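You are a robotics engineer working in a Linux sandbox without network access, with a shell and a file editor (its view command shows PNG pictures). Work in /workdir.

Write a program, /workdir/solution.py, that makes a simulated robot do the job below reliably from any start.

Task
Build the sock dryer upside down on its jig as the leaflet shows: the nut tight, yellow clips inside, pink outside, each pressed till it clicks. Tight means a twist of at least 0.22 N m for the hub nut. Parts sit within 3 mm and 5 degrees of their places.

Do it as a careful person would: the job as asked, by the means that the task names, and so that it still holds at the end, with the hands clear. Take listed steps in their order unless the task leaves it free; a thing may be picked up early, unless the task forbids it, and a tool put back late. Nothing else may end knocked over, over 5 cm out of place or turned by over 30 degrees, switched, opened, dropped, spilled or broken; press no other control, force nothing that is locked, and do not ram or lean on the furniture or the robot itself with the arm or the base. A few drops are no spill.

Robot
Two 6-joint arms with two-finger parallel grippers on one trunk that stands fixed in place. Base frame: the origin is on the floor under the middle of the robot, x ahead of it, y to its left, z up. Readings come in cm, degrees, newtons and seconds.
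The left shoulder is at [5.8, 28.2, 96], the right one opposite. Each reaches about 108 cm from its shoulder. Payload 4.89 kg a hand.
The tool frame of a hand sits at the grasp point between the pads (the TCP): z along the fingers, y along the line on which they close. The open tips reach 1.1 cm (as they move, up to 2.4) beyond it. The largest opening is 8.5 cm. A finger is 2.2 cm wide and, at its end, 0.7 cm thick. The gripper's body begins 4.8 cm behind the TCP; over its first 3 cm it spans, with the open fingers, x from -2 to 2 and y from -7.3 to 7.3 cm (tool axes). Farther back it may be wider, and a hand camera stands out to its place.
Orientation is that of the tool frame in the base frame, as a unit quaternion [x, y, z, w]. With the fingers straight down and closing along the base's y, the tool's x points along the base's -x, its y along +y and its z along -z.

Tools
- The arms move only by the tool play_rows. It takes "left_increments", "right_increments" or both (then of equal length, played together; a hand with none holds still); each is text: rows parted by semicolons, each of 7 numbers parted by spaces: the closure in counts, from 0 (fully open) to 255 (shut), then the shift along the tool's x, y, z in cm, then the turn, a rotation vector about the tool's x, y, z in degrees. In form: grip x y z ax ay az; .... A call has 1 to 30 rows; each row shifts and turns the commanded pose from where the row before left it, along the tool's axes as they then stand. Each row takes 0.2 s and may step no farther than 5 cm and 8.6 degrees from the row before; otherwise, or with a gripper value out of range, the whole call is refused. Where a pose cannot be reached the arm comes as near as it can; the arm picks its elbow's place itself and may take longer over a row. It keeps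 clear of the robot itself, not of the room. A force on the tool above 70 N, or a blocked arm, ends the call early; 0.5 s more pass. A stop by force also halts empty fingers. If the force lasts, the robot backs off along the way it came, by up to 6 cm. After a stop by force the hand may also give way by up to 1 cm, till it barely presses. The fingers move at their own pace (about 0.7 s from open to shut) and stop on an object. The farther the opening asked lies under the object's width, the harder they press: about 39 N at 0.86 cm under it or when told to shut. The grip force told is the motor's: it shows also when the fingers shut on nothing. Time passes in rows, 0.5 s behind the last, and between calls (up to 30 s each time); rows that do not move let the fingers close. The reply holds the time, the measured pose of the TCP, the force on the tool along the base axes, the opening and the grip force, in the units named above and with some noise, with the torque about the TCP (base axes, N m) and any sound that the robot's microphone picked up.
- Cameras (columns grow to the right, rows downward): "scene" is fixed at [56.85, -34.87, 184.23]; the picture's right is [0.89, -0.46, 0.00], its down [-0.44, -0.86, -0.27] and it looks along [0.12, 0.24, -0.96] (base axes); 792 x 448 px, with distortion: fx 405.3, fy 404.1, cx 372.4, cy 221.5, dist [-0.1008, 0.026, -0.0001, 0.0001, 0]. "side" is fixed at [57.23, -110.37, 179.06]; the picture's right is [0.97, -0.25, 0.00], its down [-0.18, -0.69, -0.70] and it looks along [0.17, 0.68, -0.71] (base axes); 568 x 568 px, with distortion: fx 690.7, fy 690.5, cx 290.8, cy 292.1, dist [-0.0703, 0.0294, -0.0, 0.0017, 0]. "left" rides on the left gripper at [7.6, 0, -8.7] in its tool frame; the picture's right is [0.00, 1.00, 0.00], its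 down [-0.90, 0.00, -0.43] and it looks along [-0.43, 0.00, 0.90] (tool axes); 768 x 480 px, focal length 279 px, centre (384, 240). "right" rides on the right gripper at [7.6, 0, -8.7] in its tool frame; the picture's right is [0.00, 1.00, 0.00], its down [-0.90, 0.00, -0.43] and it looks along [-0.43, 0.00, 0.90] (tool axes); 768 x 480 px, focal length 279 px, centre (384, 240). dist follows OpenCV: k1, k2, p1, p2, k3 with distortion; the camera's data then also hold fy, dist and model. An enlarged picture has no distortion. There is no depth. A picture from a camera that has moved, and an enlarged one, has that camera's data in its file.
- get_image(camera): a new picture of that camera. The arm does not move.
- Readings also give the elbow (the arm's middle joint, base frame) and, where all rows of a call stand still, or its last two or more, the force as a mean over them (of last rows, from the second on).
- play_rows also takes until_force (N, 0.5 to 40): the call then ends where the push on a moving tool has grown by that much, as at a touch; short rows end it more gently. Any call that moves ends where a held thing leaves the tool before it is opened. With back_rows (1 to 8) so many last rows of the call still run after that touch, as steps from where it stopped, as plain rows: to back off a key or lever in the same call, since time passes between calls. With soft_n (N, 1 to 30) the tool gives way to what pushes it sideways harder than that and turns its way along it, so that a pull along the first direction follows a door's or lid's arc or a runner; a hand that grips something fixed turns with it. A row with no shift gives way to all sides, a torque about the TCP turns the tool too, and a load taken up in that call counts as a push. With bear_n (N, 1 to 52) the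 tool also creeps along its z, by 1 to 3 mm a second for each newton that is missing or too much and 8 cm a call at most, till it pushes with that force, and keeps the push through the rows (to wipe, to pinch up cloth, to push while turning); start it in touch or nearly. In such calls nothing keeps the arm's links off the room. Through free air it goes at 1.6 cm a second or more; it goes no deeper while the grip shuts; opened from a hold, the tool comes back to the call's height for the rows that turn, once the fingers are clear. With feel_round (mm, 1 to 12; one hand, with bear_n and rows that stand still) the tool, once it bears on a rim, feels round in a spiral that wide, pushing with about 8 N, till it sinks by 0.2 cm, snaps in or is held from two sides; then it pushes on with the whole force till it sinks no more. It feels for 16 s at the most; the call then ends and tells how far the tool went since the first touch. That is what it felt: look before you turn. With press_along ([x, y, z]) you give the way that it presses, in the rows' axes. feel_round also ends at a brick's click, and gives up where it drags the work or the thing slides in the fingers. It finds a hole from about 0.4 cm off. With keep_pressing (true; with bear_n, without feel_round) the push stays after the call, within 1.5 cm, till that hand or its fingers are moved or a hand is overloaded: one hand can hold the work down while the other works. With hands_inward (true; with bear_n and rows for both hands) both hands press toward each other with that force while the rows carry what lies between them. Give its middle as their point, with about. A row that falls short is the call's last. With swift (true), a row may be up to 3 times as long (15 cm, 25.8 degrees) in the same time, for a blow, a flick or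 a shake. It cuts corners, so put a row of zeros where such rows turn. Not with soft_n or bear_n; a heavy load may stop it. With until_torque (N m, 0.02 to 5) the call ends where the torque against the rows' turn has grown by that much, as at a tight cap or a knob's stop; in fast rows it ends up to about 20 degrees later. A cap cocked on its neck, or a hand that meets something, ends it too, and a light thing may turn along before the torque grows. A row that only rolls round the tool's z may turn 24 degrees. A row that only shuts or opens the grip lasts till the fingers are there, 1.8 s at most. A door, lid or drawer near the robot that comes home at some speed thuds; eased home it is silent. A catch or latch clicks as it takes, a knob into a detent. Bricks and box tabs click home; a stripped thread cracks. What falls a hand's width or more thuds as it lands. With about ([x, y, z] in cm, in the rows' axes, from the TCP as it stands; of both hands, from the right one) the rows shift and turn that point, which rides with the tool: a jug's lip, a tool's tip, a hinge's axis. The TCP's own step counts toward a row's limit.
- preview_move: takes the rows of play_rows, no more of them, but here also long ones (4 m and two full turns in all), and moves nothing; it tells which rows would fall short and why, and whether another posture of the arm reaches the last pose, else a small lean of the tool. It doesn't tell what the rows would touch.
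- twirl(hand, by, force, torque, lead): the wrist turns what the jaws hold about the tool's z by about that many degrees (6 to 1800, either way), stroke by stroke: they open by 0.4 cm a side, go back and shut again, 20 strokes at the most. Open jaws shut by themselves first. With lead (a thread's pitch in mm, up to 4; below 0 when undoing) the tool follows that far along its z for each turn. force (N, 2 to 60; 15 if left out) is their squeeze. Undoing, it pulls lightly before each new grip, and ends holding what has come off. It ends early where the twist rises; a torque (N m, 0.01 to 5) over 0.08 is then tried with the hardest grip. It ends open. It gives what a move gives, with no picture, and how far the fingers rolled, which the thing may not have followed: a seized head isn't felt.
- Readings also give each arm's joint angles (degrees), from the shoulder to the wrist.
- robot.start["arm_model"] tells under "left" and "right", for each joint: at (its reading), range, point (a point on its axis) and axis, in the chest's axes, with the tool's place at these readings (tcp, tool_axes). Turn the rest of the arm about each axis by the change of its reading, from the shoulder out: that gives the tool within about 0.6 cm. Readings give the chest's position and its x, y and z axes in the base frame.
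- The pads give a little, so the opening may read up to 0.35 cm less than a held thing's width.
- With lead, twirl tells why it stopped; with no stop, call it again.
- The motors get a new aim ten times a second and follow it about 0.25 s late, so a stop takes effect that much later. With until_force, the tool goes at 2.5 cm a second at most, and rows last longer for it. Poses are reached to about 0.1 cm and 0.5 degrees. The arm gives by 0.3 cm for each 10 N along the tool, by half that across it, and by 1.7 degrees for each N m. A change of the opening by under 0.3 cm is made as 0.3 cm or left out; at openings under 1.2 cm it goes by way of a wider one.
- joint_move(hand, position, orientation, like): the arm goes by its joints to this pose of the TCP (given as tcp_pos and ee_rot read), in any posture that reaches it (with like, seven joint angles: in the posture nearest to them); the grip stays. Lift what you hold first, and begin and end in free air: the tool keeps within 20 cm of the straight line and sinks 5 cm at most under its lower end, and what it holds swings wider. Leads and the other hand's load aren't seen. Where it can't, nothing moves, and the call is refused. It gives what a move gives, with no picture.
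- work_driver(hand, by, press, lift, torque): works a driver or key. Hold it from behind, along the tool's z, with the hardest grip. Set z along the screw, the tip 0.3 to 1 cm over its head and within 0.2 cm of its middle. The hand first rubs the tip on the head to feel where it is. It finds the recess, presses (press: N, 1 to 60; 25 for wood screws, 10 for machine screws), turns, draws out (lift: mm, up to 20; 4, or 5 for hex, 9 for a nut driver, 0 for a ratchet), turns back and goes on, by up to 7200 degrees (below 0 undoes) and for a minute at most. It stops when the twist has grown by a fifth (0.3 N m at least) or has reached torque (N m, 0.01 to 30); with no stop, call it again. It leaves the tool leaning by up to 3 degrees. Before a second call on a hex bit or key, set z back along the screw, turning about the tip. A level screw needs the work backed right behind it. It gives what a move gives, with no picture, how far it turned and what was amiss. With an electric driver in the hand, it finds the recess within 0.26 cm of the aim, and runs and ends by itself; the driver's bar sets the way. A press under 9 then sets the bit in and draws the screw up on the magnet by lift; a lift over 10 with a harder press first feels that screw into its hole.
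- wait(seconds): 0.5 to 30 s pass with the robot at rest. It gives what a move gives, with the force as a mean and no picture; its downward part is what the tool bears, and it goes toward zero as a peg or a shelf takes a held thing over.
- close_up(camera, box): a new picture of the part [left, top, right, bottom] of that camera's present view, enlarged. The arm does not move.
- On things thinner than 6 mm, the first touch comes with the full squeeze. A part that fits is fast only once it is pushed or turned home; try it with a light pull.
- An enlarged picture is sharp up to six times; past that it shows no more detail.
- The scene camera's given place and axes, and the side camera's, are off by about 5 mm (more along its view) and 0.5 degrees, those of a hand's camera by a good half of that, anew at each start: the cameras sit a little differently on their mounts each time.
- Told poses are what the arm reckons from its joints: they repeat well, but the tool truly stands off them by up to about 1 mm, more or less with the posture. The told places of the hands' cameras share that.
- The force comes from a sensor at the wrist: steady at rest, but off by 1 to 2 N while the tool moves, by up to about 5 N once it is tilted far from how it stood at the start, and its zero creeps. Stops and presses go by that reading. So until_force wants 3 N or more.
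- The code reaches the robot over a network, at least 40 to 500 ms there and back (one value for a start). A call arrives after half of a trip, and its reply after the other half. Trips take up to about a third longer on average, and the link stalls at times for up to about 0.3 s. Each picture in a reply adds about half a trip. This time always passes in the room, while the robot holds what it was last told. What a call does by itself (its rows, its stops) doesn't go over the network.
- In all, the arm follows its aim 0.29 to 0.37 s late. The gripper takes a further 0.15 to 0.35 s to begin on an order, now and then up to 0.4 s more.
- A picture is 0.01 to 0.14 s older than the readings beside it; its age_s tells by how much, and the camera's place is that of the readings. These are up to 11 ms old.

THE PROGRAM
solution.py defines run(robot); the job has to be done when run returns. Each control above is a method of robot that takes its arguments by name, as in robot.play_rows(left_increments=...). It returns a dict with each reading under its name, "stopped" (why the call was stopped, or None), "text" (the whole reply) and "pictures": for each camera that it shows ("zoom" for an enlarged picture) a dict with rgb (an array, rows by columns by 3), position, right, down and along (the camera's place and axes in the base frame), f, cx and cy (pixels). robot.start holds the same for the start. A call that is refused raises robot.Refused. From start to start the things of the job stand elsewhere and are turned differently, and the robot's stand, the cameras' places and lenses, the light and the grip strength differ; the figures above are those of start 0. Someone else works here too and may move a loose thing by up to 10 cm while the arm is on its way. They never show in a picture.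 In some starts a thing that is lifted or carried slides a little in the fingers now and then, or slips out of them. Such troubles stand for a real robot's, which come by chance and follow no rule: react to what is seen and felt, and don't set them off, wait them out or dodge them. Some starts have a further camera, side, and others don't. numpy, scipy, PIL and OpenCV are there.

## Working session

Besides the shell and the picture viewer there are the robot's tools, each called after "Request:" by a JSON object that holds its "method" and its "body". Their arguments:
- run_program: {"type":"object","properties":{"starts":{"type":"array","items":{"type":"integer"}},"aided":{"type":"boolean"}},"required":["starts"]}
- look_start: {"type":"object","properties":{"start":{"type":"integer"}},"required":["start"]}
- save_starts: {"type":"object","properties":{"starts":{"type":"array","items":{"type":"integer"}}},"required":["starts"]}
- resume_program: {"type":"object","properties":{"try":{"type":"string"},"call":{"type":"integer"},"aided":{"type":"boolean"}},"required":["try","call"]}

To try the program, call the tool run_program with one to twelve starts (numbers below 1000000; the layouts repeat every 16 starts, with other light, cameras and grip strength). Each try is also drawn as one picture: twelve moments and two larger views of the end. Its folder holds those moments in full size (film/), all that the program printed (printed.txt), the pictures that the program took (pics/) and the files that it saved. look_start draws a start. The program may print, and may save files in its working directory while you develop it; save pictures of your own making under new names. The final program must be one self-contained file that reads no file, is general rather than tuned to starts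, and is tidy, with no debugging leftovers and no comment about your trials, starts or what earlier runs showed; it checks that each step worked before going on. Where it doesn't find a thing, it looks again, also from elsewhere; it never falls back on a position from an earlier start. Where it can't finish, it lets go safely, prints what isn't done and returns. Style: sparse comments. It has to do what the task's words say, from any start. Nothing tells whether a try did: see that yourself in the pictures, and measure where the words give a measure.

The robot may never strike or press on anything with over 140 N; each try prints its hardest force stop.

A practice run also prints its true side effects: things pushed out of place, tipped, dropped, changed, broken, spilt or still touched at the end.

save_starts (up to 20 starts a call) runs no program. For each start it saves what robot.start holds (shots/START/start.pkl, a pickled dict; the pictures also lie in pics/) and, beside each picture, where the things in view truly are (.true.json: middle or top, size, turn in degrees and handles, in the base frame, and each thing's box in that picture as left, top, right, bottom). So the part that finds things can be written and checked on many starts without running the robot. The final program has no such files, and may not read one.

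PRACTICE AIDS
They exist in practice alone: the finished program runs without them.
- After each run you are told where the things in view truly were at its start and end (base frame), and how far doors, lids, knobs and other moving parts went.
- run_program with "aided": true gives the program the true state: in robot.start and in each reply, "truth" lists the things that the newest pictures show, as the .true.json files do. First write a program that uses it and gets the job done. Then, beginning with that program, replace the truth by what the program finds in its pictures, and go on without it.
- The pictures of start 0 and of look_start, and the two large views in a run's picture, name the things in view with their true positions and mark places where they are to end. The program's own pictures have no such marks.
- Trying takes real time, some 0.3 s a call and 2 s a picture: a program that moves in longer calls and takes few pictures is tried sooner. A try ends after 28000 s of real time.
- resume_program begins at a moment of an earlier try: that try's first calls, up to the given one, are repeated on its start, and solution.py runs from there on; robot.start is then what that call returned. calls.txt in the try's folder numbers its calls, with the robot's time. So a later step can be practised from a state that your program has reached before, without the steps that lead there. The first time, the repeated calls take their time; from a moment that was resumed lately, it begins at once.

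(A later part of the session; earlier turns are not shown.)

```bash
cd /workdir; grep -v "wait r\|get_image\|close_up" runs/038_start58/log.txt | cut -c1-230 | sed -n '/^plan/,/^held/p' | grep -A12 "^drag\|^lift_out" | grep -v "^checkpoint\|^ \[" | head -120; grep -A2 "^inspect" runs/038_start58/log.txt | tr -d '\n' | sed 's/inspect/\n/g' | tr -s ' ' | cut -c1-200
```

```text
drag left [-2.415  0.647  0.   ] [[-0.595 -0.75   0.289 80.801]
   #14 play_ l t 1129.3 [80.75, 0.66, 83.35] F [-1.7, -0.7, 0.1] M [0.11, -0.16, 0.13] w 0.0 34.2  
   #15 play_ l t 1130.7 [80.87, 0.58, 80.33] F [-1.7, -0.8, 0.8] M [0.16, -0.13, 0.14] w 0.0 34.4  
   #16 play_ l t 1133.5 [80.86, 0.51, 78.72] F [-2.0, -0.5, 1.1] M [0.08, -0.21, 0.16] w 0.0 34.0 {'until_force': 3} ["stopped in row 9 (left hand): the force on the tool changed by as much as was asked; the commanded pose now lie
   #17 play_ l t 1136.5 [78.44, 1.18, 78.29] F [-1.6, -0.7, 0.0] M [0.12, -0.16, 0.13] w 0.0 34.0 {'bear_n': 3, 'press_along': [-0.222, 0.499, 0.838]} 
   #18 play_ l t 1138.0 [78.42, 1.18, 82.29] F [-1.2, -0.2, 0.2] M [0.06, -0.1, 0.07] w 0.0 34.0  
TROUBLE the yellow clip lay awkwardly and must be laid down anew
   #20 play_ l t 1141.3 [78.41, 1.17, 82.29] F [-1.1, -0.8, 0.1] M [0.13, -0.1, 0.09] w 2.39 0.1  
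   #21 play_ l t 1142.8 [78.41, 1.19, 86.36] F [-1.2, -0.8, -0.7] M [0.08, -0.13, 0.09] w 2.39 0.0  
   #23 play_ l t 1149.2 [40.11, 38.16, 103.85] F [-0.8, 0.0, -1.5] M [0.01, -0.12, 0.0] w 2.39 0.0  
--
drag left [-2.415  0.647  0.   ] [[ 0.595  0.75   0.289 80.747]
   #33 play_ l t 1177.6 [80.78, 0.67, 83.36] F [-1.7, -1.2, -0.5] M [0.13, -0.2, 0.16] w 0.0 34.1  
   #34 play_ l t 1179.0 [80.8, 0.69, 80.34] F [-1.6, -0.6, 0.1] M [0.09, -0.14, 0.12] w 0.0 33.6  
   #35 play_ l t 1181.9 [80.75, 0.58, 78.7] F [-1.6, -0.8, 1.2] M [0.13, -0.16, 0.13] w 0.0 33.3 {'until_force': 3} ["stopped in row 9 (left hand): the force on the tool changed by as much as was asked; the commanded pose now lies
   #36 play_ l t 1184.8 [78.34, 1.22, 78.28] F [-1.5, -0.9, 0.1] M [0.14, -0.14, 0.13] w 0.0 33.7 {'bear_n': 3, 'press_along': [0.225, -0.503, 0.834]} 
   #37 play_ l t 1186.3 [78.36, 1.27, 82.27] F [-1.2, -0.3, 0.0] M [0.06, -0.11, 0.07] w 0.0 33.4  
TROUBLE the yellow clip lay awkwardly and must be laid down anew
   #39 play_ l t 1189.3 [78.36, 1.27, 82.27] F [-1.1, -0.2, -0.5] M [0.02, -0.11, 0.06] w 2.39 0.0  
   #40 play_ l t 1190.8 [78.36, 1.29, 86.28] F [-1.7, -1.0, -0.7] M [0.08, -0.2, 0.14] w 2.39 0.0  
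   #42 play_ l t 1198.1 [40.18, 38.08, 104.04] F [0.1, 0.5, -1.1] M [-0.07, 0.01, 0.01] w 2.39 0.0  
--
drag left [-2.415  0.647  0.   ] [[-0.5   -0.75   0.433 81.265]
   #52 play_ l t 1234.3 [81.28, 2.52, 83.23] F [-1.8, 0.0, 0.1] M [0.02, -0.17, 0.06] w 0.0 34.0  
   #53 play_ l t 1235.6 [81.24, 2.41, 80.16] F [-2.2, -0.3, 0.5] M [0.07, -0.19, 0.1] w 0.0 34.0  
   #54 play_ l t 1238.0 [81.27, 2.43, 79.09] F [-1.7, 0.2, 1.3] M [0.01, -0.12, 0.04] w 0.0 34.0 {'until_force': 3} ["stopped in row 8 (left hand): the force on the tool changed by as much as was asked; the commanded pose now lies
   #55 play_ l t 1240.9 [78.87, 3.17, 78.7] F [-1.8, -0.1, -0.2] M [0.03, -0.2, 0.07] w 0.0 34.1 {'bear_n': 3, 'press_along': [0.001, 0.5, 0.866]} 
   #56 play_ l t 1242.4 [78.89, 3.07, 82.72] F [-1.2, 0.2, -0.1] M [-0.03, -0.1, 0.02] w 0.0 33.5  
TROUBLE the yellow clip lay awkwardly and must be laid down anew
   #58 play_ l t 1245.6 [78.89, 3.06, 82.72] F [-1.5, 0.2, 0.0] M [-0.02, -0.13, 0.02] w 2.39 0.0  
   #59 play_ l t 1247.1 [78.88, 3.08, 86.67] F [-1.3, 0.2, 0.1] M [-0.01, -0.11, 0.01] w 2.39 0.1  
   #61 play_ l t 1253.5 [40.24, 38.22, 103.96] F [0.0, -0.4, -0.9] M [0.07, 0.0, 0.01] w 2.39 0.0  
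--
drag left [-2.415  0.647  0.   ] [[ 0.129 -0.866  0.483 80.837]
   #71 play_ l t 1287.0 [80.88, 1.4, 90.54] F [-1.4, 1.7, -0.9] M [-0.17, -0.19, -0.16] w 0.0 33.7  
   #72 play_ l t 1288.8 [80.86, 1.42, 83.4] F [-1.6, 1.6, -1.2] M [-0.16, -0.24, -0.17] w 0.0 34.0  
   #73 play_ l t 1290.1 [80.86, 1.41, 80.32] F [-1.1, 1.3, 0.0] M [-0.16, -0.08, -0.12] w 0.0 34.5  
   #74 play_ l t 1293.1 [80.78, 1.25, 78.77] F [-2.7, 1.8, 1.8] M [-0.17, -0.14, -0.16] w 0.0 34.1 {'until_force': 3} ["stopped in row 9 (left hand): the force on the tool changed by as much as was asked; the commanded pose now li
   #75 play_ l t 1296.0 [78.38, 1.92, 77.98] F [-1.1, 1.2, -0.3] M [-0.13, -0.11, -0.13] w 0.0 33.9 {'bear_n': 3, 'press_along': [0.229, 0.497, 0.837]} 
   #76 play_ l t 1297.5 [78.36, 1.93, 81.96] F [-1.6, 1.4, -1.0] M [-0.13, -0.21, -0.17] w 0.0 33.6  
TROUBLE the yellow clip lay awkwardly and must be laid down anew
   #78 play_ l t 1300.7 [78.36, 1.92, 81.98] F [-1.0, 1.5, -1.4] M [-0.12, -0.17, -0.15] w 2.39 0.0  
   #79 play_ l t 1302.2 [78.37, 1.92, 85.99] F [-1.8, 1.4, -1.2] M [-0.12, -0.25, -0.18] w 2.39 0.1  
--
drag left [-2.415  0.647  0.   ] [[ 0.595 -0.75   0.289 80.725]
   #91 play_ l t 1342.8 [80.92, 1.09, 90.44] F [-0.9, 1.4, -1.3] M [-0.09, -0.14, -0.11] w 0.0 33.8  
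   #92 play_ l t 1345.1 [80.73, 1.02, 83.24] F [-1.3, 1.8, -1.0] M [-0.15, -0.18, -0.15] w 0.0 33.6  
   #93 play_ l t 1346.4 [80.73, 0.98, 80.45] F [-1.1, 1.3, -0.2] M [-0.14, -0.12, -0.12] w 0.0 34.4  
   #94 play_ l t 1348.2 [80.74, 0.98, 80.08] F [-1.2, 0.9, -0.9] M [-0.04, -0.15, -0.09] w 0.0 33.5 {'until_force': 3} ["stopped in row 5 (left hand): the force on the tool changed by as much as was asked; the commanded pose now l
   #95 play_ l t 1351.2 [78.34, 1.64, 78.49] F [-1.1, 1.4, -1.2] M [-0.09, -0.16, -0.12] w 0.0 33.5 {'bear_n': 3, 'press_along': [0.22, 0.502, 0.837]} 
   #96 play_ l t 1352.6 [78.35, 1.57, 82.46] F [-1.3, 2.2, -1.5] M [-0.17, -0.2, -0.19] w 0.0 33.9  
TROUBLE the yellow clip lay awkwardly and must be laid down anew
   #98 play_ l t 1355.8 [78.36, 1.56, 82.44] F [-1.0, 1.5, -1.3] M [-0.11, -0.15, -0.14] w 2.39 0.1  
   #99 play_ l t 1357.3 [78.36, 1.54, 86.47] F [-0.9, 1.2, -1.5] M [-0.06, -0.16, -0.12] w 2.39 0.0  
--
drag left [-2.415  0.647  0.   ] [[-0.129  0.866  0.483 80.867]
   #111 play_ l t 1394.8 [80.86, 1.47, 83.34] F [-1.2, 1.9, -0.3] M [-0.22, -0.13, -0.17] w 0.0 33.5  
   #112 play_ l t 1396.2 [80.86, 1.39, 80.26] F [-1.5, 2.2, -0.3] M [-0.25, -0.16, -0.2] w 0.0 33.7  
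   #113 play_ l t 1399.1 [80.85, 1.37, 78.77] F [-1.4, 2.0, 0.2] M [-0.24, -0.12, -0.18] w 0.0 34.2 {'until_force': 3} ["stopped in row 9 (left hand): the force on the tool changed by as much as was asked; the commanded pose now l
   #114 play_ l t 1402.0 [78.4, 2.02, 78.03] F [-1.2, 1.5, -0.6] M [-0.15, -0.15, -0.13] w 0.0 33.7 {'bear_n': 3, 'press_along': [-0.221, -0.499, 0.838]} 
   #115 play_ l t 1403.5 [78.42, 2.02, 82.02] F [-1.4, 2.2, -1.4] M [-0.22, -0.23, -0.2] w 0.0 33.6  
TROUBLE the yellow clip lay awkwardly and must be laid down anew
   #117 play_ l t 1406.7 [78.41, 2.02, 82.01] F [-1.4, 2.2, -0.9] M [-0.23, -0.19, -0.2] w 2.39 0.1  
   #118 play_ l t 1408.2 [78.42, 2.0, 86.02] F [-1.9, 1.2, -1.1] M [-0.11, -0.26, -0.15] w 2.39 0.1  
   #120 play_ l t 1415.3 [39.84, 37.87, 103.91] F [0.0, 0.4, -1.4] M [-0.06, 0.02, 0.01] w 2.39 0.1  
--
drag right [-2.415  0.647  0.   ] [[-0.    -0.866  0.5   80.849]
   #130 play_ l t 1448.8 [39.91, 37.94, 103.78] F [0.7, 0.3, -1.5] M [-0.04, 0.1, 0.02] w 2.39 0.1  
   #131 play_ r t 1454.7 [80.79, -0.15, 83.01] F [0.3, -0.5, -2.0] M [0.06, -0.14, 0.08] w 0.0 34.3  
   #132 play_ r t 1456.0 [80.82, -0.13, 80.01] F [-0.2, -0.1, -2.9] M [0.02, -0.27, 0.06] w 0.0 33.1  
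   #133 play_ r t 1458.8 [80.83, -0.13, 78.58] F [0.1, -0.6, -1.9] M [0.08, -0.25, 0.08] w 0.0 33.9 {'until_force': 3} ["stopped in row 10 (right hand): the force on the tool changed by as much as was asked; the commanded pose now
   #134 play_ r t 1461.6 [78.47, 0.6, 77.39] F [0.6, -0.6, -3.0] M [0.1, -0.19, 0.1] w 0.0 34.4 {'bear_n': 3, 'press_along': [-0.001, 0.5, 0.866]} 
   #135 play_ r t 1463.1 [78.43, 0.57, 81.42] F [0.1, -0.1, -3.5] M [0.02, -0.29, 0.04] w 0.0 33.7  
TROUBLE the yellow clip lay awkwardly and must be laid down anew
   #138 play_ r t 1467.6 [78.43, 0.58, 81.39] F [0.1, -0.5, -2.8] M [0.08, -0.23, 0.08] w 2.39 0.1  
   #139 play_ r t 1469.1 [78.45, 0.58, 85.34] F [0.2, 0.2, -3.5] M [-0.02, -0.27, 0.0] w 2.39 0.1  
--
drag left [-2.415  0.647  0.   ] [[-0.433 -0.866 -0.25  81.95 ]
   #150 play_ l t 1521.0 [82.05, 2.55, 83.37] F [0.2, -1.3, -0.3] M [0.15, 0.03, -0.06] w 0.0 33.7  
   #151 play_ l t 1522.2 [81.92, 2.53, 80.36] F [0.0, -1.9, -0.8] M [0.2, 0.01, -0.07] w 0.0 33.8  
   #152 play_ l t 1524.7 [82.0, 2.54, 79.29] F [0.4, -2.2, 0.5] M [0.29, 0.06, -0.1] w 0.0 33.5 {'until_force': 3} ["stopped in row 8 (left hand): the force on the tool changed by as much as was asked; the commanded pose now lies 
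   #153 play_ l t 1527.5 [79.53, 3.17, 79.05] F [0.8, -0.6, -0.6] M [0.06, 0.12, -0.06] w 0.0 34.1 {'bear_n': 3, 'press_along': [-0.498, -0.004, 0.867]} 
   #154 play_ l t 1529.1 [79.51, 3.16, 83.07] F [0.0, -1.4, -1.3] M [0.13, 0.03, -0.06] w 0.0 33.7  
TROUBLE the yellow clip lay awkwardly and must be laid down anew
   #156 play_ l t 1532.1 [79.51, 3.16, 83.08] F [-0.3, -1.6, -1.3] M [0.13, 0.0, -0.05] w 2.39 0.1  
   #158 play_ l t 1538.7 [39.84, 37.95, 103.77] F [-0.3, 0.1, -1.7] M [-0.01, -0.02, 0.01] w 2.39 0.1  
   #160 play_ l t 1545.3 [82.37, 0.69, 88.92] F [0.6, 1.0, -0.7] M [-0.15, 0.09, 0.01] w 2.39 0.0  
--
lift_out right 2.217 [[-0.    -1.     0.    -0.   ]
   #168 play_ l t 1570.7 [40.09, 38.24, 103.67] F [0.6, 1.0, -1.1] M [-0.16, 0.09, 0.0] w 2.39 0.0  
   #169 play_ r t 1576.0 [79.62, -1.27, 81.52] F [-1.0, 0.6, -0.8] M [-0.02, -0.16, -0.08] w 2.09 0.1  
   #170 play_ r t 1577.4 [79.58, -1.29, 79.6] F [-0.7, 0.5, -0.5] M [-0.04, -0.14, -0.07] w 2.09 0.1  
   #171 play_ r t 1579.1 [79.61, -1.3, 77.56] F [-0.5, 0.2, -1.1] M [0.04, -0.12, -0.04] w 2.09 0.2 {'until_force': 5} 
   #172 play_ r t 1580.8 [79.61, -1.3, 77.57] F [-0.7, -0.1, -1.0] M [0.08, -0.15, -0.06] w 1.29 41.6  
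   #173 play_ r t 1582.1 [79.59, -1.31, 79.11] F [-0.8, 0.5, -1.4] M [0.02, -0.18, -0.09] w 1.29 42.3  
   #174 play_ r t 1584.0 [79.56, -1.23, 86.06] F [-0.5, 0.8, -1.7] M [0.0, -0.11, -0.07] w 1.29 41.8  
TROUBLE the yellow clip lay awkwardly and must be laid down anew
   #177 play_ r t 1589.0 [76.31, 8.72, 80.77] F [-0.6, 0.4, -0.9] M [0.01, -0.11, -0.05] w 1.29 41.3  
   #178 play_ r t 1591.8 [76.33, 8.71, 76.74] F [-0.8, 0.1, 0.4] M [0.04, -0.14, -0.07] w 1.29 41.7 {'until_force': 4} ["stopped in row 2 (right hand): the force on the tool changed by as much as was asked; the commanded pose now 

 yellow [81.785 0.743 75.5 ] (array([[ 0.112, -0.987, -0.114, 82.063], [-0.117, 0.101, -0.988, 4.453], [ 0.987, 0.124, -0.104, 76.101]]), 0.5618421052631579, 760, '')--
 yellow [81.74 0.581 75.5 ] (array([[-0.066, 0.995, -0.068, 81.829], [ 0.104, -0.061, -0.993, 4.559], [-0.992, -0.072, -0.099, 76.138]]), 0.6070496083550914, 766, '')--
 yellow [81.814 1.079 75.5 ] (array([[ 0.062, 0.993, -0.098, 81.981], [ 0.128, -0.105, -0.986, 4.717], [-0.99 , 0.048, -0.134, 76.05 ]]), 0.55470737913486, 786, '')--
 yellow [81.709 0.978 75.5 ] (array([[ 0.089, -0.99 , -0.107, 81.939], [-0.117, 0.096, -0.988, 4.775], [ 0.989, 0.1 , -0.108, 76.12 ]]), 0.5605670103092784, 776, '')--
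 yellow [81.773 1.154 75.5 ] (array([[ 0.126, -0.983, -0.137, 82.074], [-0.117, 0.122, -0.986, 4.802], [ 0.985, 0.14 , -0.099, 76.106]]), 0.5555555555555556, 774, '')--
 yellow [81.765 1.09 75.5 ] (array([[ 0.133, -0.982, -0.137, 82.086], [-0.119, 0.121, -0.985, 4.783], [ 0.984, 0.148, -0.1 , 76.068]]), 0.560880829015544, 772, '')--
 yellow [81.836 1.15 75.5 ] (array([[-0.128, 0.984, -0.128, 82.084], [ 0.105, -0.115, -0.988, 4.858], [-0.986, -0.139, -0.088, 76.15 ]]), 0.562015503875969, 774, '')--
 yellow [81.889 1.198 75.5 ] (array([[ 0.059, 0.996, -0.066, 81.958], [ 0.121, -0.072, -0.99 , 4.898], [-0.991, 0.051, -0.125, 76.054]]), 0.5447570332480819, 782, '')--
 yellow [79.97 1.305 75.5 ] (array([[-0.992, -0.044, -0.116, 80.374], [ 0.117, -0.009, -0.993, 5.253], [ 0.043, -0.999, 0.014, 75.574]]), 0.5864864864864865, 1110, '')--
 yellow [76.288 10.744 75.5 ] (array([[ 1. , 0. , -0.011, 76.32 ], [-0.011, 0.001, -1. , 15.337], [-0. , 1. , 0.001, 74.734]]), 0.6275045537340619, 1098, '')--
 yellow [81.81 2.508 75.5 ] (array([[-0.479, 0.165, 0.862, 77.723], [ 0.154, -0.951, 0.267, 0.924], [ 0.864, 0.261, 0.43 , 75.078]]), 0.625, 800, '')
```

```bash
cd /workdir; ls; wc -l src/*.py; cat mk.sh; cat t1.py; ls runs | tail -20
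```

```text
__pycache__
bl1.py
cal0.py
col1.py
col2.py
col3.py
dev.py
ed.py
fitclip.py
fs.py
hk.py
ins.py
kin0.py
last.sh
lf.py
lib0.py
mc1.py
mc2.py
mc3.py
mk.sh
mont.py
pics
pl.py
rl.sh
rp.py
runs
sets
shots
show.py
sm.sh
solution.py
src
src_bak1
src_bak2
src_bak3
src_bak4
src_bak5
src_bak6
start0
sv.py
t0.py
t1.py
t2.py
t3.py
t4.py
t5.py
t6.py
t7.py
ta.py
td.py
th.py
th2.py
tn.py
tri.py
ty.py
v
   303 src/a_core.py
   115 src/b_parts.py
   250 src/b_search.py
   198 src/c_hand.py
   217 src/d_room.py
    61 src/dev_rec.py
   134 src/e_world.py
   287 src/f_look.py
   501 src/g_job.py
  2066 total
#!/bin/bash
# usage: mk.sh main.py [state.pkl]
cd /workdir
cat src/[a-z]_*.py src/dev_rec.py > solution.py
if [ -n "$2" ]; then echo "STATE='$(base64 -w0 $2)'" >> solution.py; fi
cat $1 >> solution.py
python3 -m py_compile solution.py
def main(robot):
    job=Job(robot)
    job.build();job.finish()
030_start45
030_start46
030_start47
031_start47
032_start47
033_start47
034_start49
034_start50
034_start52
034_start54
034_start57
035_start48
035_start51
035_start53
035_start55
035_start56
035_start58
036_start58
037_start58
038_start58
```

```bash
cd /workdir; cat src/a_core.py src/b_parts.py
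```

```text
"""Builds the sock dryer on its jig: six arms, the hub nut, the yellow clips, the pink clips.

Lengths are in cm and angles in degrees. A pose is a 4x4 matrix in the base frame.
"""
import copy
import itertools

import cv2
import numpy as np
from scipy import ndimage
from scipy.spatial import ConvexHull
from scipy.spatial.transform import Rotation

UP = np.array([0.0, 0.0, 1.0])


# ---------------------------------------------------------------- poses

def rot(vector):
    return cv2.Rodrigues(np.radians(np.asarray(vector, float)))[0]


def pose(position=(0, 0, 0), turn=(0, 0, 0)):
    T = np.eye(4)
    T[:3, :3] = rot(turn) if np.ndim(turn) == 1 else turn
    T[:3, 3] = position
    return T


def flat(x, y, z, yaw=0.0):
    return pose((x, y, z), (0, 0, yaw))


def inv(T):
    return pose(-T[:3, :3].T @ T[:3, 3], T[:3, :3].T)


def apply(T, points):
    return np.asarray(points, float) @ T[:3, :3].T + T[:3, 3]


def shifted(T, step):
    return pose(T[:3, 3] + step, T[:3, :3])


def raised(T, height):
    return shifted(T, height * UP)


def turn_between(A, B):
    """Rotation vector from A to B in A's axes."""
    return Rotation.from_matrix(A[:3, :3].T @ B[:3, :3]).as_rotvec(degrees=True)


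def distance(A, B):
    return float(np.linalg.norm(A[:3, 3] - B[:3, 3]))


def yaw_of(T):
    return float(np.degrees(np.arctan2(T[1, 0], T[0, 0])))


def lean_of(T):
    return float(np.degrees(np.arccos(np.clip(T[2, 2], -1, 1))))


def wrap(angle):
    return (angle + 180.0) % 360.0 - 180.0


def heading(yaw):
    return np.array([np.cos(np.radians(yaw)), np.sin(np.radians(yaw)), 0.0])


def tool(position, yaw=0.0, tilt=0.0, roll=0.0):
    """Fingers down, the camera looking along yaw; tilt swings the fingertips that way."""
    turn = rot((0, 0, yaw)) @ rot((roll, 0, 0)) @ rot((0, -tilt, 0)) @ np.diag([-1.0, 1.0, -1.0])
    return pose(position, turn)


# ---------------------------------------------------------------- pictures

class View:
    """A picture with its camera; `told` is the camera's pose as the robot gives it."""

    def __init__(self, picture, correction=None):
        self.rgb = np.asarray(picture["rgb"], np.float32)
        self.smooth = cv2.GaussianBlur(self.rgb, (0, 0), 0.8)
        axes = np.array([picture["right"], picture["down"], picture["along"]], float).T
        self.told = pose(picture["position"], Rotation.from_matrix(axes).as_matrix())
        self.camera = self.told if correction is None else self.told @ correction
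        self.focal = np.array([picture["f"], picture.get("fy", picture["f"])], float)
        self.centre = np.array([picture["cx"], picture["cy"]], float) - 0.5
        self.dist = picture.get("dist")
        self.size = np.array(self.rgb.shape[1::-1])
        self.hidden = np.zeros(self.rgb.shape[:2], np.uint8)

    def pixels(self, local):
        """Pixels of points given in the camera's frame."""
        xy = local[..., :2] / np.maximum(local[..., 2:], 0.5)
        if self.dist is not None:
            k1, k2, p1, p2, k3 = self.dist
            x, y = xy[..., 0], xy[..., 1]
            r2 = np.minimum(x * x + y * y, 2.0)
            gain = 1 + r2 * (k1 + r2 * (k2 + r2 * k3))
            xy = np.stack([x * gain + 2 * p1 * x * y + p2 * (r2 + 2 * x * x),
                           y * gain + p1 * (r2 + 2 * y * y) + 2 * p2 * x * y], -1)
        return xy * self.focal + self.centre

    def project(self, points):
        return self.pixels(apply(inv(self.camera), points))

    def hide(self, corners):
        """Leaves out what a convex body with these corners covers."""
        cv2.fillConvexPoly(self.hidden, cv2.convexHull(self.project(corners).astype(np.int32)), 1)

    def without_shadows(self):
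        view = copy.copy(self)
        view.smooth = 110 * self.smooth / (self.smooth.mean(2, keepdims=True) + 20)
        return view

    def shows(self, uv, margin=0):
        cell = np.clip(uv, margin, self.size - 1 - margin)
        return np.all(cell == uv, -1) & (self.hidden[cell[..., 1].astype(int), cell[..., 0].astype(int)] == 0)

    def sample(self, uv):
        grid = np.asarray(uv, np.float32)
        rows = grid.reshape(-1, grid.shape[-2], 2)
        values = cv2.remap(self.smooth, rows[..., 0], rows[..., 1], cv2.INTER_LINEAR,
                           borderMode=cv2.BORDER_REPLICATE)
        return values.reshape(grid.shape[:-1] + (3,))


# Colour weights that fall across an edge, from a part's face outward.
LIGHT = (0.33, 0.34, 0.33)
TEAL = (-1.0, 0.5, 0.5)
WOOD = (1.0, 0.0, -1.0)
WHITE = (-0.5, 0.0, 1.0)
YELLOW = (0.25, 0.25, -1.0)
PINK = (0.45, -1.0, 0.35)


class Edges:
    """Sample points along a part's edges, in the part's frame.

    A point counts where the face `front` looks toward the camera and the face `back` away.
    """

    def __init__(self):
        self.rows = []

    def line(self, a, b, outward, colour, front=None, back=None, spacing=0.25, tag=0):
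        a, b = np.array(a, float), np.array(b, float)
        length = np.linalg.norm(b - a)
        count = max(2, int(length / spacing + 0.37))
        for share in (np.arange(count) + 0.5) / count:
            self.point(a + share * (b - a), (b - a) / length, outward, colour, front, back, tag)

    def point(self, at, tangent, outward, colour, front=None, back=None, tag=0):
        faces = [np.zeros(3) if face is None else face for face in (front, back)]
        self.rows.append(np.concatenate([at, tangent, outward, colour, *faces, [tag]]))

    def circle(self, centre, radius, colour, sign=1, count=24, tag=0):
        for angle in np.arange(count) * 360.0 / count:
            out = heading(angle)
            self.point(centre + radius * out, heading(angle + 90), sign * out, colour, tag=tag)

    def wall(self, a, b, out, depth, colour, spacing=0.25, tag=0):
        """The rim a-b of a top face and the foot of the wall below it."""
        a, b, out = np.array(a, float), np.array(b, float), np.array(out, float)
        self.line(a, b, out, colour, back=out, spacing=spacing, tag=tag)
        self.line(a, b, out, LIGHT, front=out, spacing=spacing, tag=tag)
        if depth:
            self.line(a - depth * UP, b - depth * UP, out, colour, front=out, spacing=2 * spacing, tag=tag)

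    def table(self):
        return np.array(self.rows)


def tagged(edges, *tags):
    return edges[np.isin(edges[:, 18], tags)]


def find_edges(view, local, edges, reach):
    """Searches across each edge point, `local` being the part's pose in the camera's frame.

    Returns the rows of the points in view, the pixels found, the normals and the contrasts.
    """
    turn = local[:3, :3]
    points = apply(local, edges[:, 0:3])
    uv = view.pixels(points)
    front = np.sum(edges[:, 12:15] @ turn.T * points, 1)
    back = np.sum(edges[:, 15:18] @ turn.T * points, 1)
    rows = np.flatnonzero(view.shows(uv, 4) & (front <= 0) & (back >= 0) & (points[:, 2] > 2))
    if not len(rows):
        return rows, np.zeros((0, 2)), np.zeros((0, 2)), np.zeros(0)
    edges, points, uv = edges[rows], points[rows], uv[rows]
    along = view.pixels(points + 0.01 * edges[:, 3:6] @ turn.T) - uv
    along /= np.linalg.norm(along, axis=1, keepdims=True) + 1e-9
    normal = along[:, ::-1] * [1, -1]
    out = view.pixels(points + 0.01 * edges[:, 6:9] @ turn.T) - uv
    normal *= np.where(np.sum(normal * out, 1) < 0, -1, 1)[:, None]

    scale = view.focal[0] / np.median(points[:, 2])
    span = float(np.clip(reach * scale, 2.0, 70.0))
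    offsets = np.arange(-np.ceil(span) - 2, np.ceil(span) + 2.25, 0.5)
    line = uv[:, None] + offsets[None, :, None] * normal[:, None]
    spread = np.clip(0.04 * scale, 0.7, 3.0)
    colours = sum(view.sample(line + k * spread * along[:, None]) for k in (-2, -1, 0, 1, 2)) / 5
    profile = np.einsum("nkc,nc->nk", colours, edges[:, 9:12])
    fall = profile[:, :-4] - profile[:, 4:]
    offsets = offsets[2:-2]
    peak = (fall[:, 1:-1] >= fall[:, :-2]) & (fall[:, 1:-1] > fall[:, 2:])
    best = np.argmax(peak * fall[:, 1:-1] * np.exp(-0.7 * (offsets[1:-1] / span) ** 2), 1) + 1
    index = np.arange(len(rows))
    low, top, high = fall[index, best - 1], fall[index, best], fall[index, best + 1]
    fine = np.clip(0.25 * (high - low) / np.maximum(2 * top - low - high, 1e-6), -0.5, 0.5)
    found = uv + (offsets[best] + fine)[:, None] * normal
    return rows, found, normal, top * peak[index, best - 1]


class Fit:
    """Fits parameters to edges. Each item is (view, edges, x -> the part's pose in that camera)."""

    def __init__(self, items, start, spread, reaches=(0.5, 0.25, 0.12, 0.06)):
        start, spread = np.array(start, float), np.array(spread, float)
        self.items, self.x = items, start.copy()
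        for reach in reaches:
            self.match(reach)
            for step in range(5):
                errors = self.errors(self.x)
                slopes = np.stack([(self.errors(self.x + 1e-3 * unit) - errors) / 1e-3
                                   for unit in np.eye(len(start))], 1)
                limit = np.maximum(0.6, self.scales * reach * 0.6 ** (step + 1))
                weights = self.weights / (1 + (errors / limit) ** 2) ** 2 / np.maximum(limit, 1.0) ** 2
                normal = slopes.T @ (slopes * weights[:, None]) + np.diag(spread ** -2.0)
                pull = slopes.T @ (weights * errors) + (self.x - start) / spread ** 2
                self.x = self.x - np.linalg.solve(normal, pull)
        self.residuals = self.errors(self.x)
        self.good = (self.weights > 0) & (np.abs(self.residuals) < np.maximum(0.8, 0.025 * self.scales))
        self.sigma = np.sqrt(np.diag(np.linalg.inv(normal)))

    def match(self, reach):
        self.matches, weights, scales, tags, owners = [], [], [], [], []
        for number, (view, edges, place) in enumerate(self.items):
            local = place(self.x)
            rows, found, normal, contrast = find_edges(view, local, edges, reach)
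            self.matches.append((edges[rows, :3], found, normal))
            weights.append(np.clip(contrast / 12.0, 0, 1) ** 2 * (contrast > 2.5))
            scales.append(view.focal[0] / apply(local, edges[rows, :3])[:, 2])
            tags.append(edges[rows, 18])
            owners.append(np.full(len(rows), number))
        self.weights, self.scales = np.concatenate(weights), np.concatenate(scales)
        self.tags, self.owners = np.concatenate(tags), np.concatenate(owners)

    def errors(self, x):
        return np.concatenate([np.sum((view.pixels(apply(place(x), points)) - found) * normal, 1)
                               for (view, _, place), (points, found, normal) in zip(self.items, self.matches)])

    def share(self, *tags):
        """The share of the points in view (with one of these tags) that lie on an edge."""
        chosen = np.isin(self.tags, tags) if tags else np.ones(len(self.tags), bool)
        return float(self.good[chosen].mean()) if chosen.sum() >= 4 else 0.0


class Solid:
    """A part of one colour, made of convex pieces, for fitting its outline from any side."""

    def __init__(self, *pieces, spacing=0.15):
        self.planes, rows = [], []
        for number, corners in enumerate(pieces):
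            hull = ConvexHull(corners)
            self.planes.append(hull.equations)
            for face, neighbours in enumerate(hull.neighbors):
                for corner, other in enumerate(neighbours):
                    front, back = hull.equations[face, :3], hull.equations[other, :3]
                    if front @ back < 0.9999:
                        edges = Edges()
                        a, b = hull.points[np.delete(hull.simplices[face], corner)]
                        edges.line(a, b, front + back, (0, 0, 0), front, back, spacing, tag=number)
                        rows += edges.rows
        self.table = np.array(rows)

    def outline(self, local, colour):
        """The edge points on the outline, `local` being the part's pose in the camera's frame."""
        eye = inv(local)[:3, 3]
        rays = self.table[:, :3] - eye
        keep = (np.sum(self.table[:, 12:15] * rays, 1) < 0) & (np.sum(self.table[:, 15:18] * rays, 1) > 0)
        table, rays = self.table[keep], rays[keep]
        keep = np.ones(len(table), bool)
        for number, planes in enumerate(self.planes):
            slope = rays @ planes[:, :3].T
            cross = (-0.01 - planes[:, :3] @ eye - planes[:, 3]) / np.where(slope == 0, 1e-9, slope)
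            covered = np.where(slope < 0, cross, -np.inf).max(1) < np.where(slope >= 0, cross, np.inf).min(1)
            keep &= ~covered | (table[:, 18] == number)
        table = table[keep]
        table[:, 9:12], table[:, 12:18] = colour, 0
        return table


def rings(*levels, count=12):
    """Corners of a round piece from (radius, height) pairs."""
    return [radius * heading(360.0 * (k + 0.5) / count) + height * UP for radius, height in levels for k in range(count)]


# ---------------------------------------------------------------- the parts

TABLE = 74.0

# Jig: origin on the table under the hub's stud, x toward the middle of a side of its plate.
PLATE_HALF, PLATE_TOP, RIB_TOP = 15.4, 0.8, 1.6
HUB_RADIUS, HUB_TOP, STUD_RADIUS, STUD_TOP = 3.6, 2.72, 0.8, 4.07
PIN_CIRCLE = 2.3
SPOKES = (30, 90, 150, -150, -90, -30)
HOOK_MIDDLE, HOOK_RADIUS, HOOK_WIRE, HOOK_HEIGHT = 11.25, 2.33, 0.3, 1.22

# Arm: origin under its pin hole, x toward the sockets.
ARM_START, ARM_END, ARM_HALF, ARM_TOP, COLLAR_TOP = -0.75, 13.75, 0.7, 1.2, 1.4
ARM_MIDDLE = (ARM_START + ARM_END) / 2
SOCKET_AT = {"yellow": 6.85, "pink": 12.5}

# Nut: origin under its middle.
NUT_RADIUS, NUT_FLANGE, KNOB_RADIUS, NUT_TOP = 3.3, 0.4, 1.8, 2.4

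# Clip: origin at the peg's tip, z toward the jaws, y across its flat faces.
CLIP_HALF, PEG_LENGTH, CLIP_TOP = 0.59, 1.0, 6.8
CLIP_OUTLINE = ((1.0, 1.82), (0.53, 5.5), (0.28, CLIP_TOP))
LEVER_INSIDE = ((-0.05, CLIP_TOP), (-0.05, 4.4), (0.77, 1.79))

# Block that holds the clips: origin on the table under its middle, x along it.
BLOCK_HALF, BLOCK_TOP = (7.5, 4.5), 1.6
BLOCK_HOLES = [(x, y) for x in (-5.5, 0.0, 5.5) for y in (-2.8, 2.8)]

# Leaflet: origin at the middle of its foot, x toward its back.
LEAFLET_HALF, LEAFLET_LENGTH, LEAFLET_LEAN = 21.15, 30.3, 30.0

COUNT = {"arm": 6, "nut": 1, "yellow": 6, "pink": 6}
NAME = {"arm": "arm", "nut": "hub nut", "yellow": "yellow clip", "pink": "pink clip"}
COLOUR = {"arm": "teal", "yellow": "yellow", "pink": "pink"}
OUTLINE, SLOT, RIB, PIN, END, HOLE, BORE = range(1, 8)
PEG = 0


def jig_edges():
    edges = Edges()
    for spoke in SPOKES:
        out, side = heading(spoke - 30), heading(spoke + 60)
        middle = PLATE_HALF * out + PLATE_TOP * UP
        edges.wall(middle - 7.3 * side, middle + 7.3 * side, out, 0, WOOD, spacing=0.6, tag=OUTLINE)
        out, side = heading(spoke), heading(spoke + 90)
        for sign in (1, -1):
            slot, rib = 0.8 * sign * side + HUB_TOP * UP, 0.68 * sign * side + RIB_TOP * UP
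            edges.line(slot + 1.6 * out, slot + 3.3 * out, -sign * side, LIGHT, spacing=0.15, tag=SLOT)
            edges.line(rib + 5 * out, rib + 14 * out, sign * side, LIGHT, spacing=0.8, tag=RIB)
        edges.circle(PIN_CIRCLE * out + 2.64 * UP, 0.3, LIGHT, count=8, tag=PIN)
    edges.circle(3.97 * UP, STUD_RADIUS, LIGHT, count=16, tag=PIN)
    return edges.table()


def hook_edges():
    edges = Edges()
    for start, end, y in ((4.6, 8.1, 0), (HOOK_MIDDLE - 0.5, HOOK_MIDDLE + 0.5, HOOK_RADIUS),
                          (HOOK_MIDDLE - 0.5, HOOK_MIDDLE + 0.5, -HOOK_RADIUS)):
        for sign in (1, -1):
            edges.line((start, y + sign * HOOK_WIRE, HOOK_HEIGHT), (end, y + sign * HOOK_WIRE, HOOK_HEIGHT),
                       (0, sign, 0), WHITE, spacing=0.15, tag=RIB)
    return edges.table()


def arm_edges():
    edges = Edges()
    for sign in (1, -1):
        side = np.array([0, sign * ARM_HALF, ARM_TOP])
        edges.wall(side + (ARM_START + 0.1, 0, 0), side + (ARM_END - 0.1, 0, 0), (0, sign, 0), ARM_TOP, TEAL, tag=OUTLINE)
    for x, sign in ((ARM_START, -1), (ARM_END, 1)):
        edges.wall((x, -0.6, ARM_TOP), (x, 0.6, ARM_TOP), (sign, 0, 0), ARM_TOP, TEAL, spacing=0.1, tag=END)
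    edges.circle(ARM_TOP * UP, 0.325, LIGHT, sign=-1, count=20, tag=HOLE)
    for x in SOCKET_AT.values():
        edges.circle(np.array([x, 0, 1.3]), 0.31, LIGHT, sign=-1, count=20, tag=BORE)
    return edges.table()


def nut_edges():
    edges = Edges()
    corners = rings((NUT_RADIUS, NUT_FLANGE), count=32)
    for k, corner in enumerate(corners):
        edges.wall(corners[k - 1], corner, heading(k * 360 / 32), NUT_FLANGE, LIGHT, spacing=0.3, tag=OUTLINE)
    return edges.table()


def block_edges():
    edges = Edges()
    x, y = BLOCK_HALF
    for sign in (1, -1):
        edges.wall((-x, sign * y, BLOCK_TOP), (x, sign * y, BLOCK_TOP), (0, sign, 0), BLOCK_TOP, WOOD, 0.5, OUTLINE)
        edges.wall((sign * x, -y, BLOCK_TOP), (sign * x, y, BLOCK_TOP), (sign, 0, 0), BLOCK_TOP, WOOD, 0.5, OUTLINE)
    for hole in BLOCK_HOLES:
        edges.circle(np.array([*hole, BLOCK_TOP]), 0.345, LIGHT, sign=-1, count=20, tag=BORE)
    return edges.table()


def leaflet_edges():
    edges = Edges()
    slope = rot((0, LEAFLET_LEAN, 0)) @ UP
    edges.line((0, -LEAFLET_HALF, 0), (0, LEAFLET_HALF, 0), -slope, LIGHT, spacing=1.0, tag=OUTLINE)
    for sign in (1, -1):
        corner = np.array([0, sign * LEAFLET_HALF, 0])
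        edges.line(corner, corner + LEAFLET_LENGTH * slope, (0, sign, 0), LIGHT, spacing=1.0, tag=END)
    return edges.table()


JIG_EDGES, HOOK_EDGES, ARM_EDGES, NUT_EDGES = jig_edges(), hook_edges(), arm_edges(), nut_edges()
BLOCK_EDGES, LEAFLET_EDGES = block_edges(), leaflet_edges()
ARM_SOLID = Solid([(x, y, z) for x in (ARM_START, ARM_END) for y in (-ARM_HALF, ARM_HALF) for z in (0, ARM_TOP)],
                  *(np.add(rings((0.65, ARM_TOP), (0.65, COLLAR_TOP)), (x, 0, 0)) for x in SOCKET_AT.values()))
CLIP_SOLID = Solid(rings((0.21, 0), (0.285, 0.08), (0.285, 1.1)), rings((0.64, PEG_LENGTH), (0.64, 1.35)),
                   rings((0.25, 1.25), (0.25, 4)),
                   *([(i * x, k * CLIP_HALF, z) for x, z in CLIP_OUTLINE + LEVER_INSIDE for k in (1, -1)] for i in (1, -1)))
```

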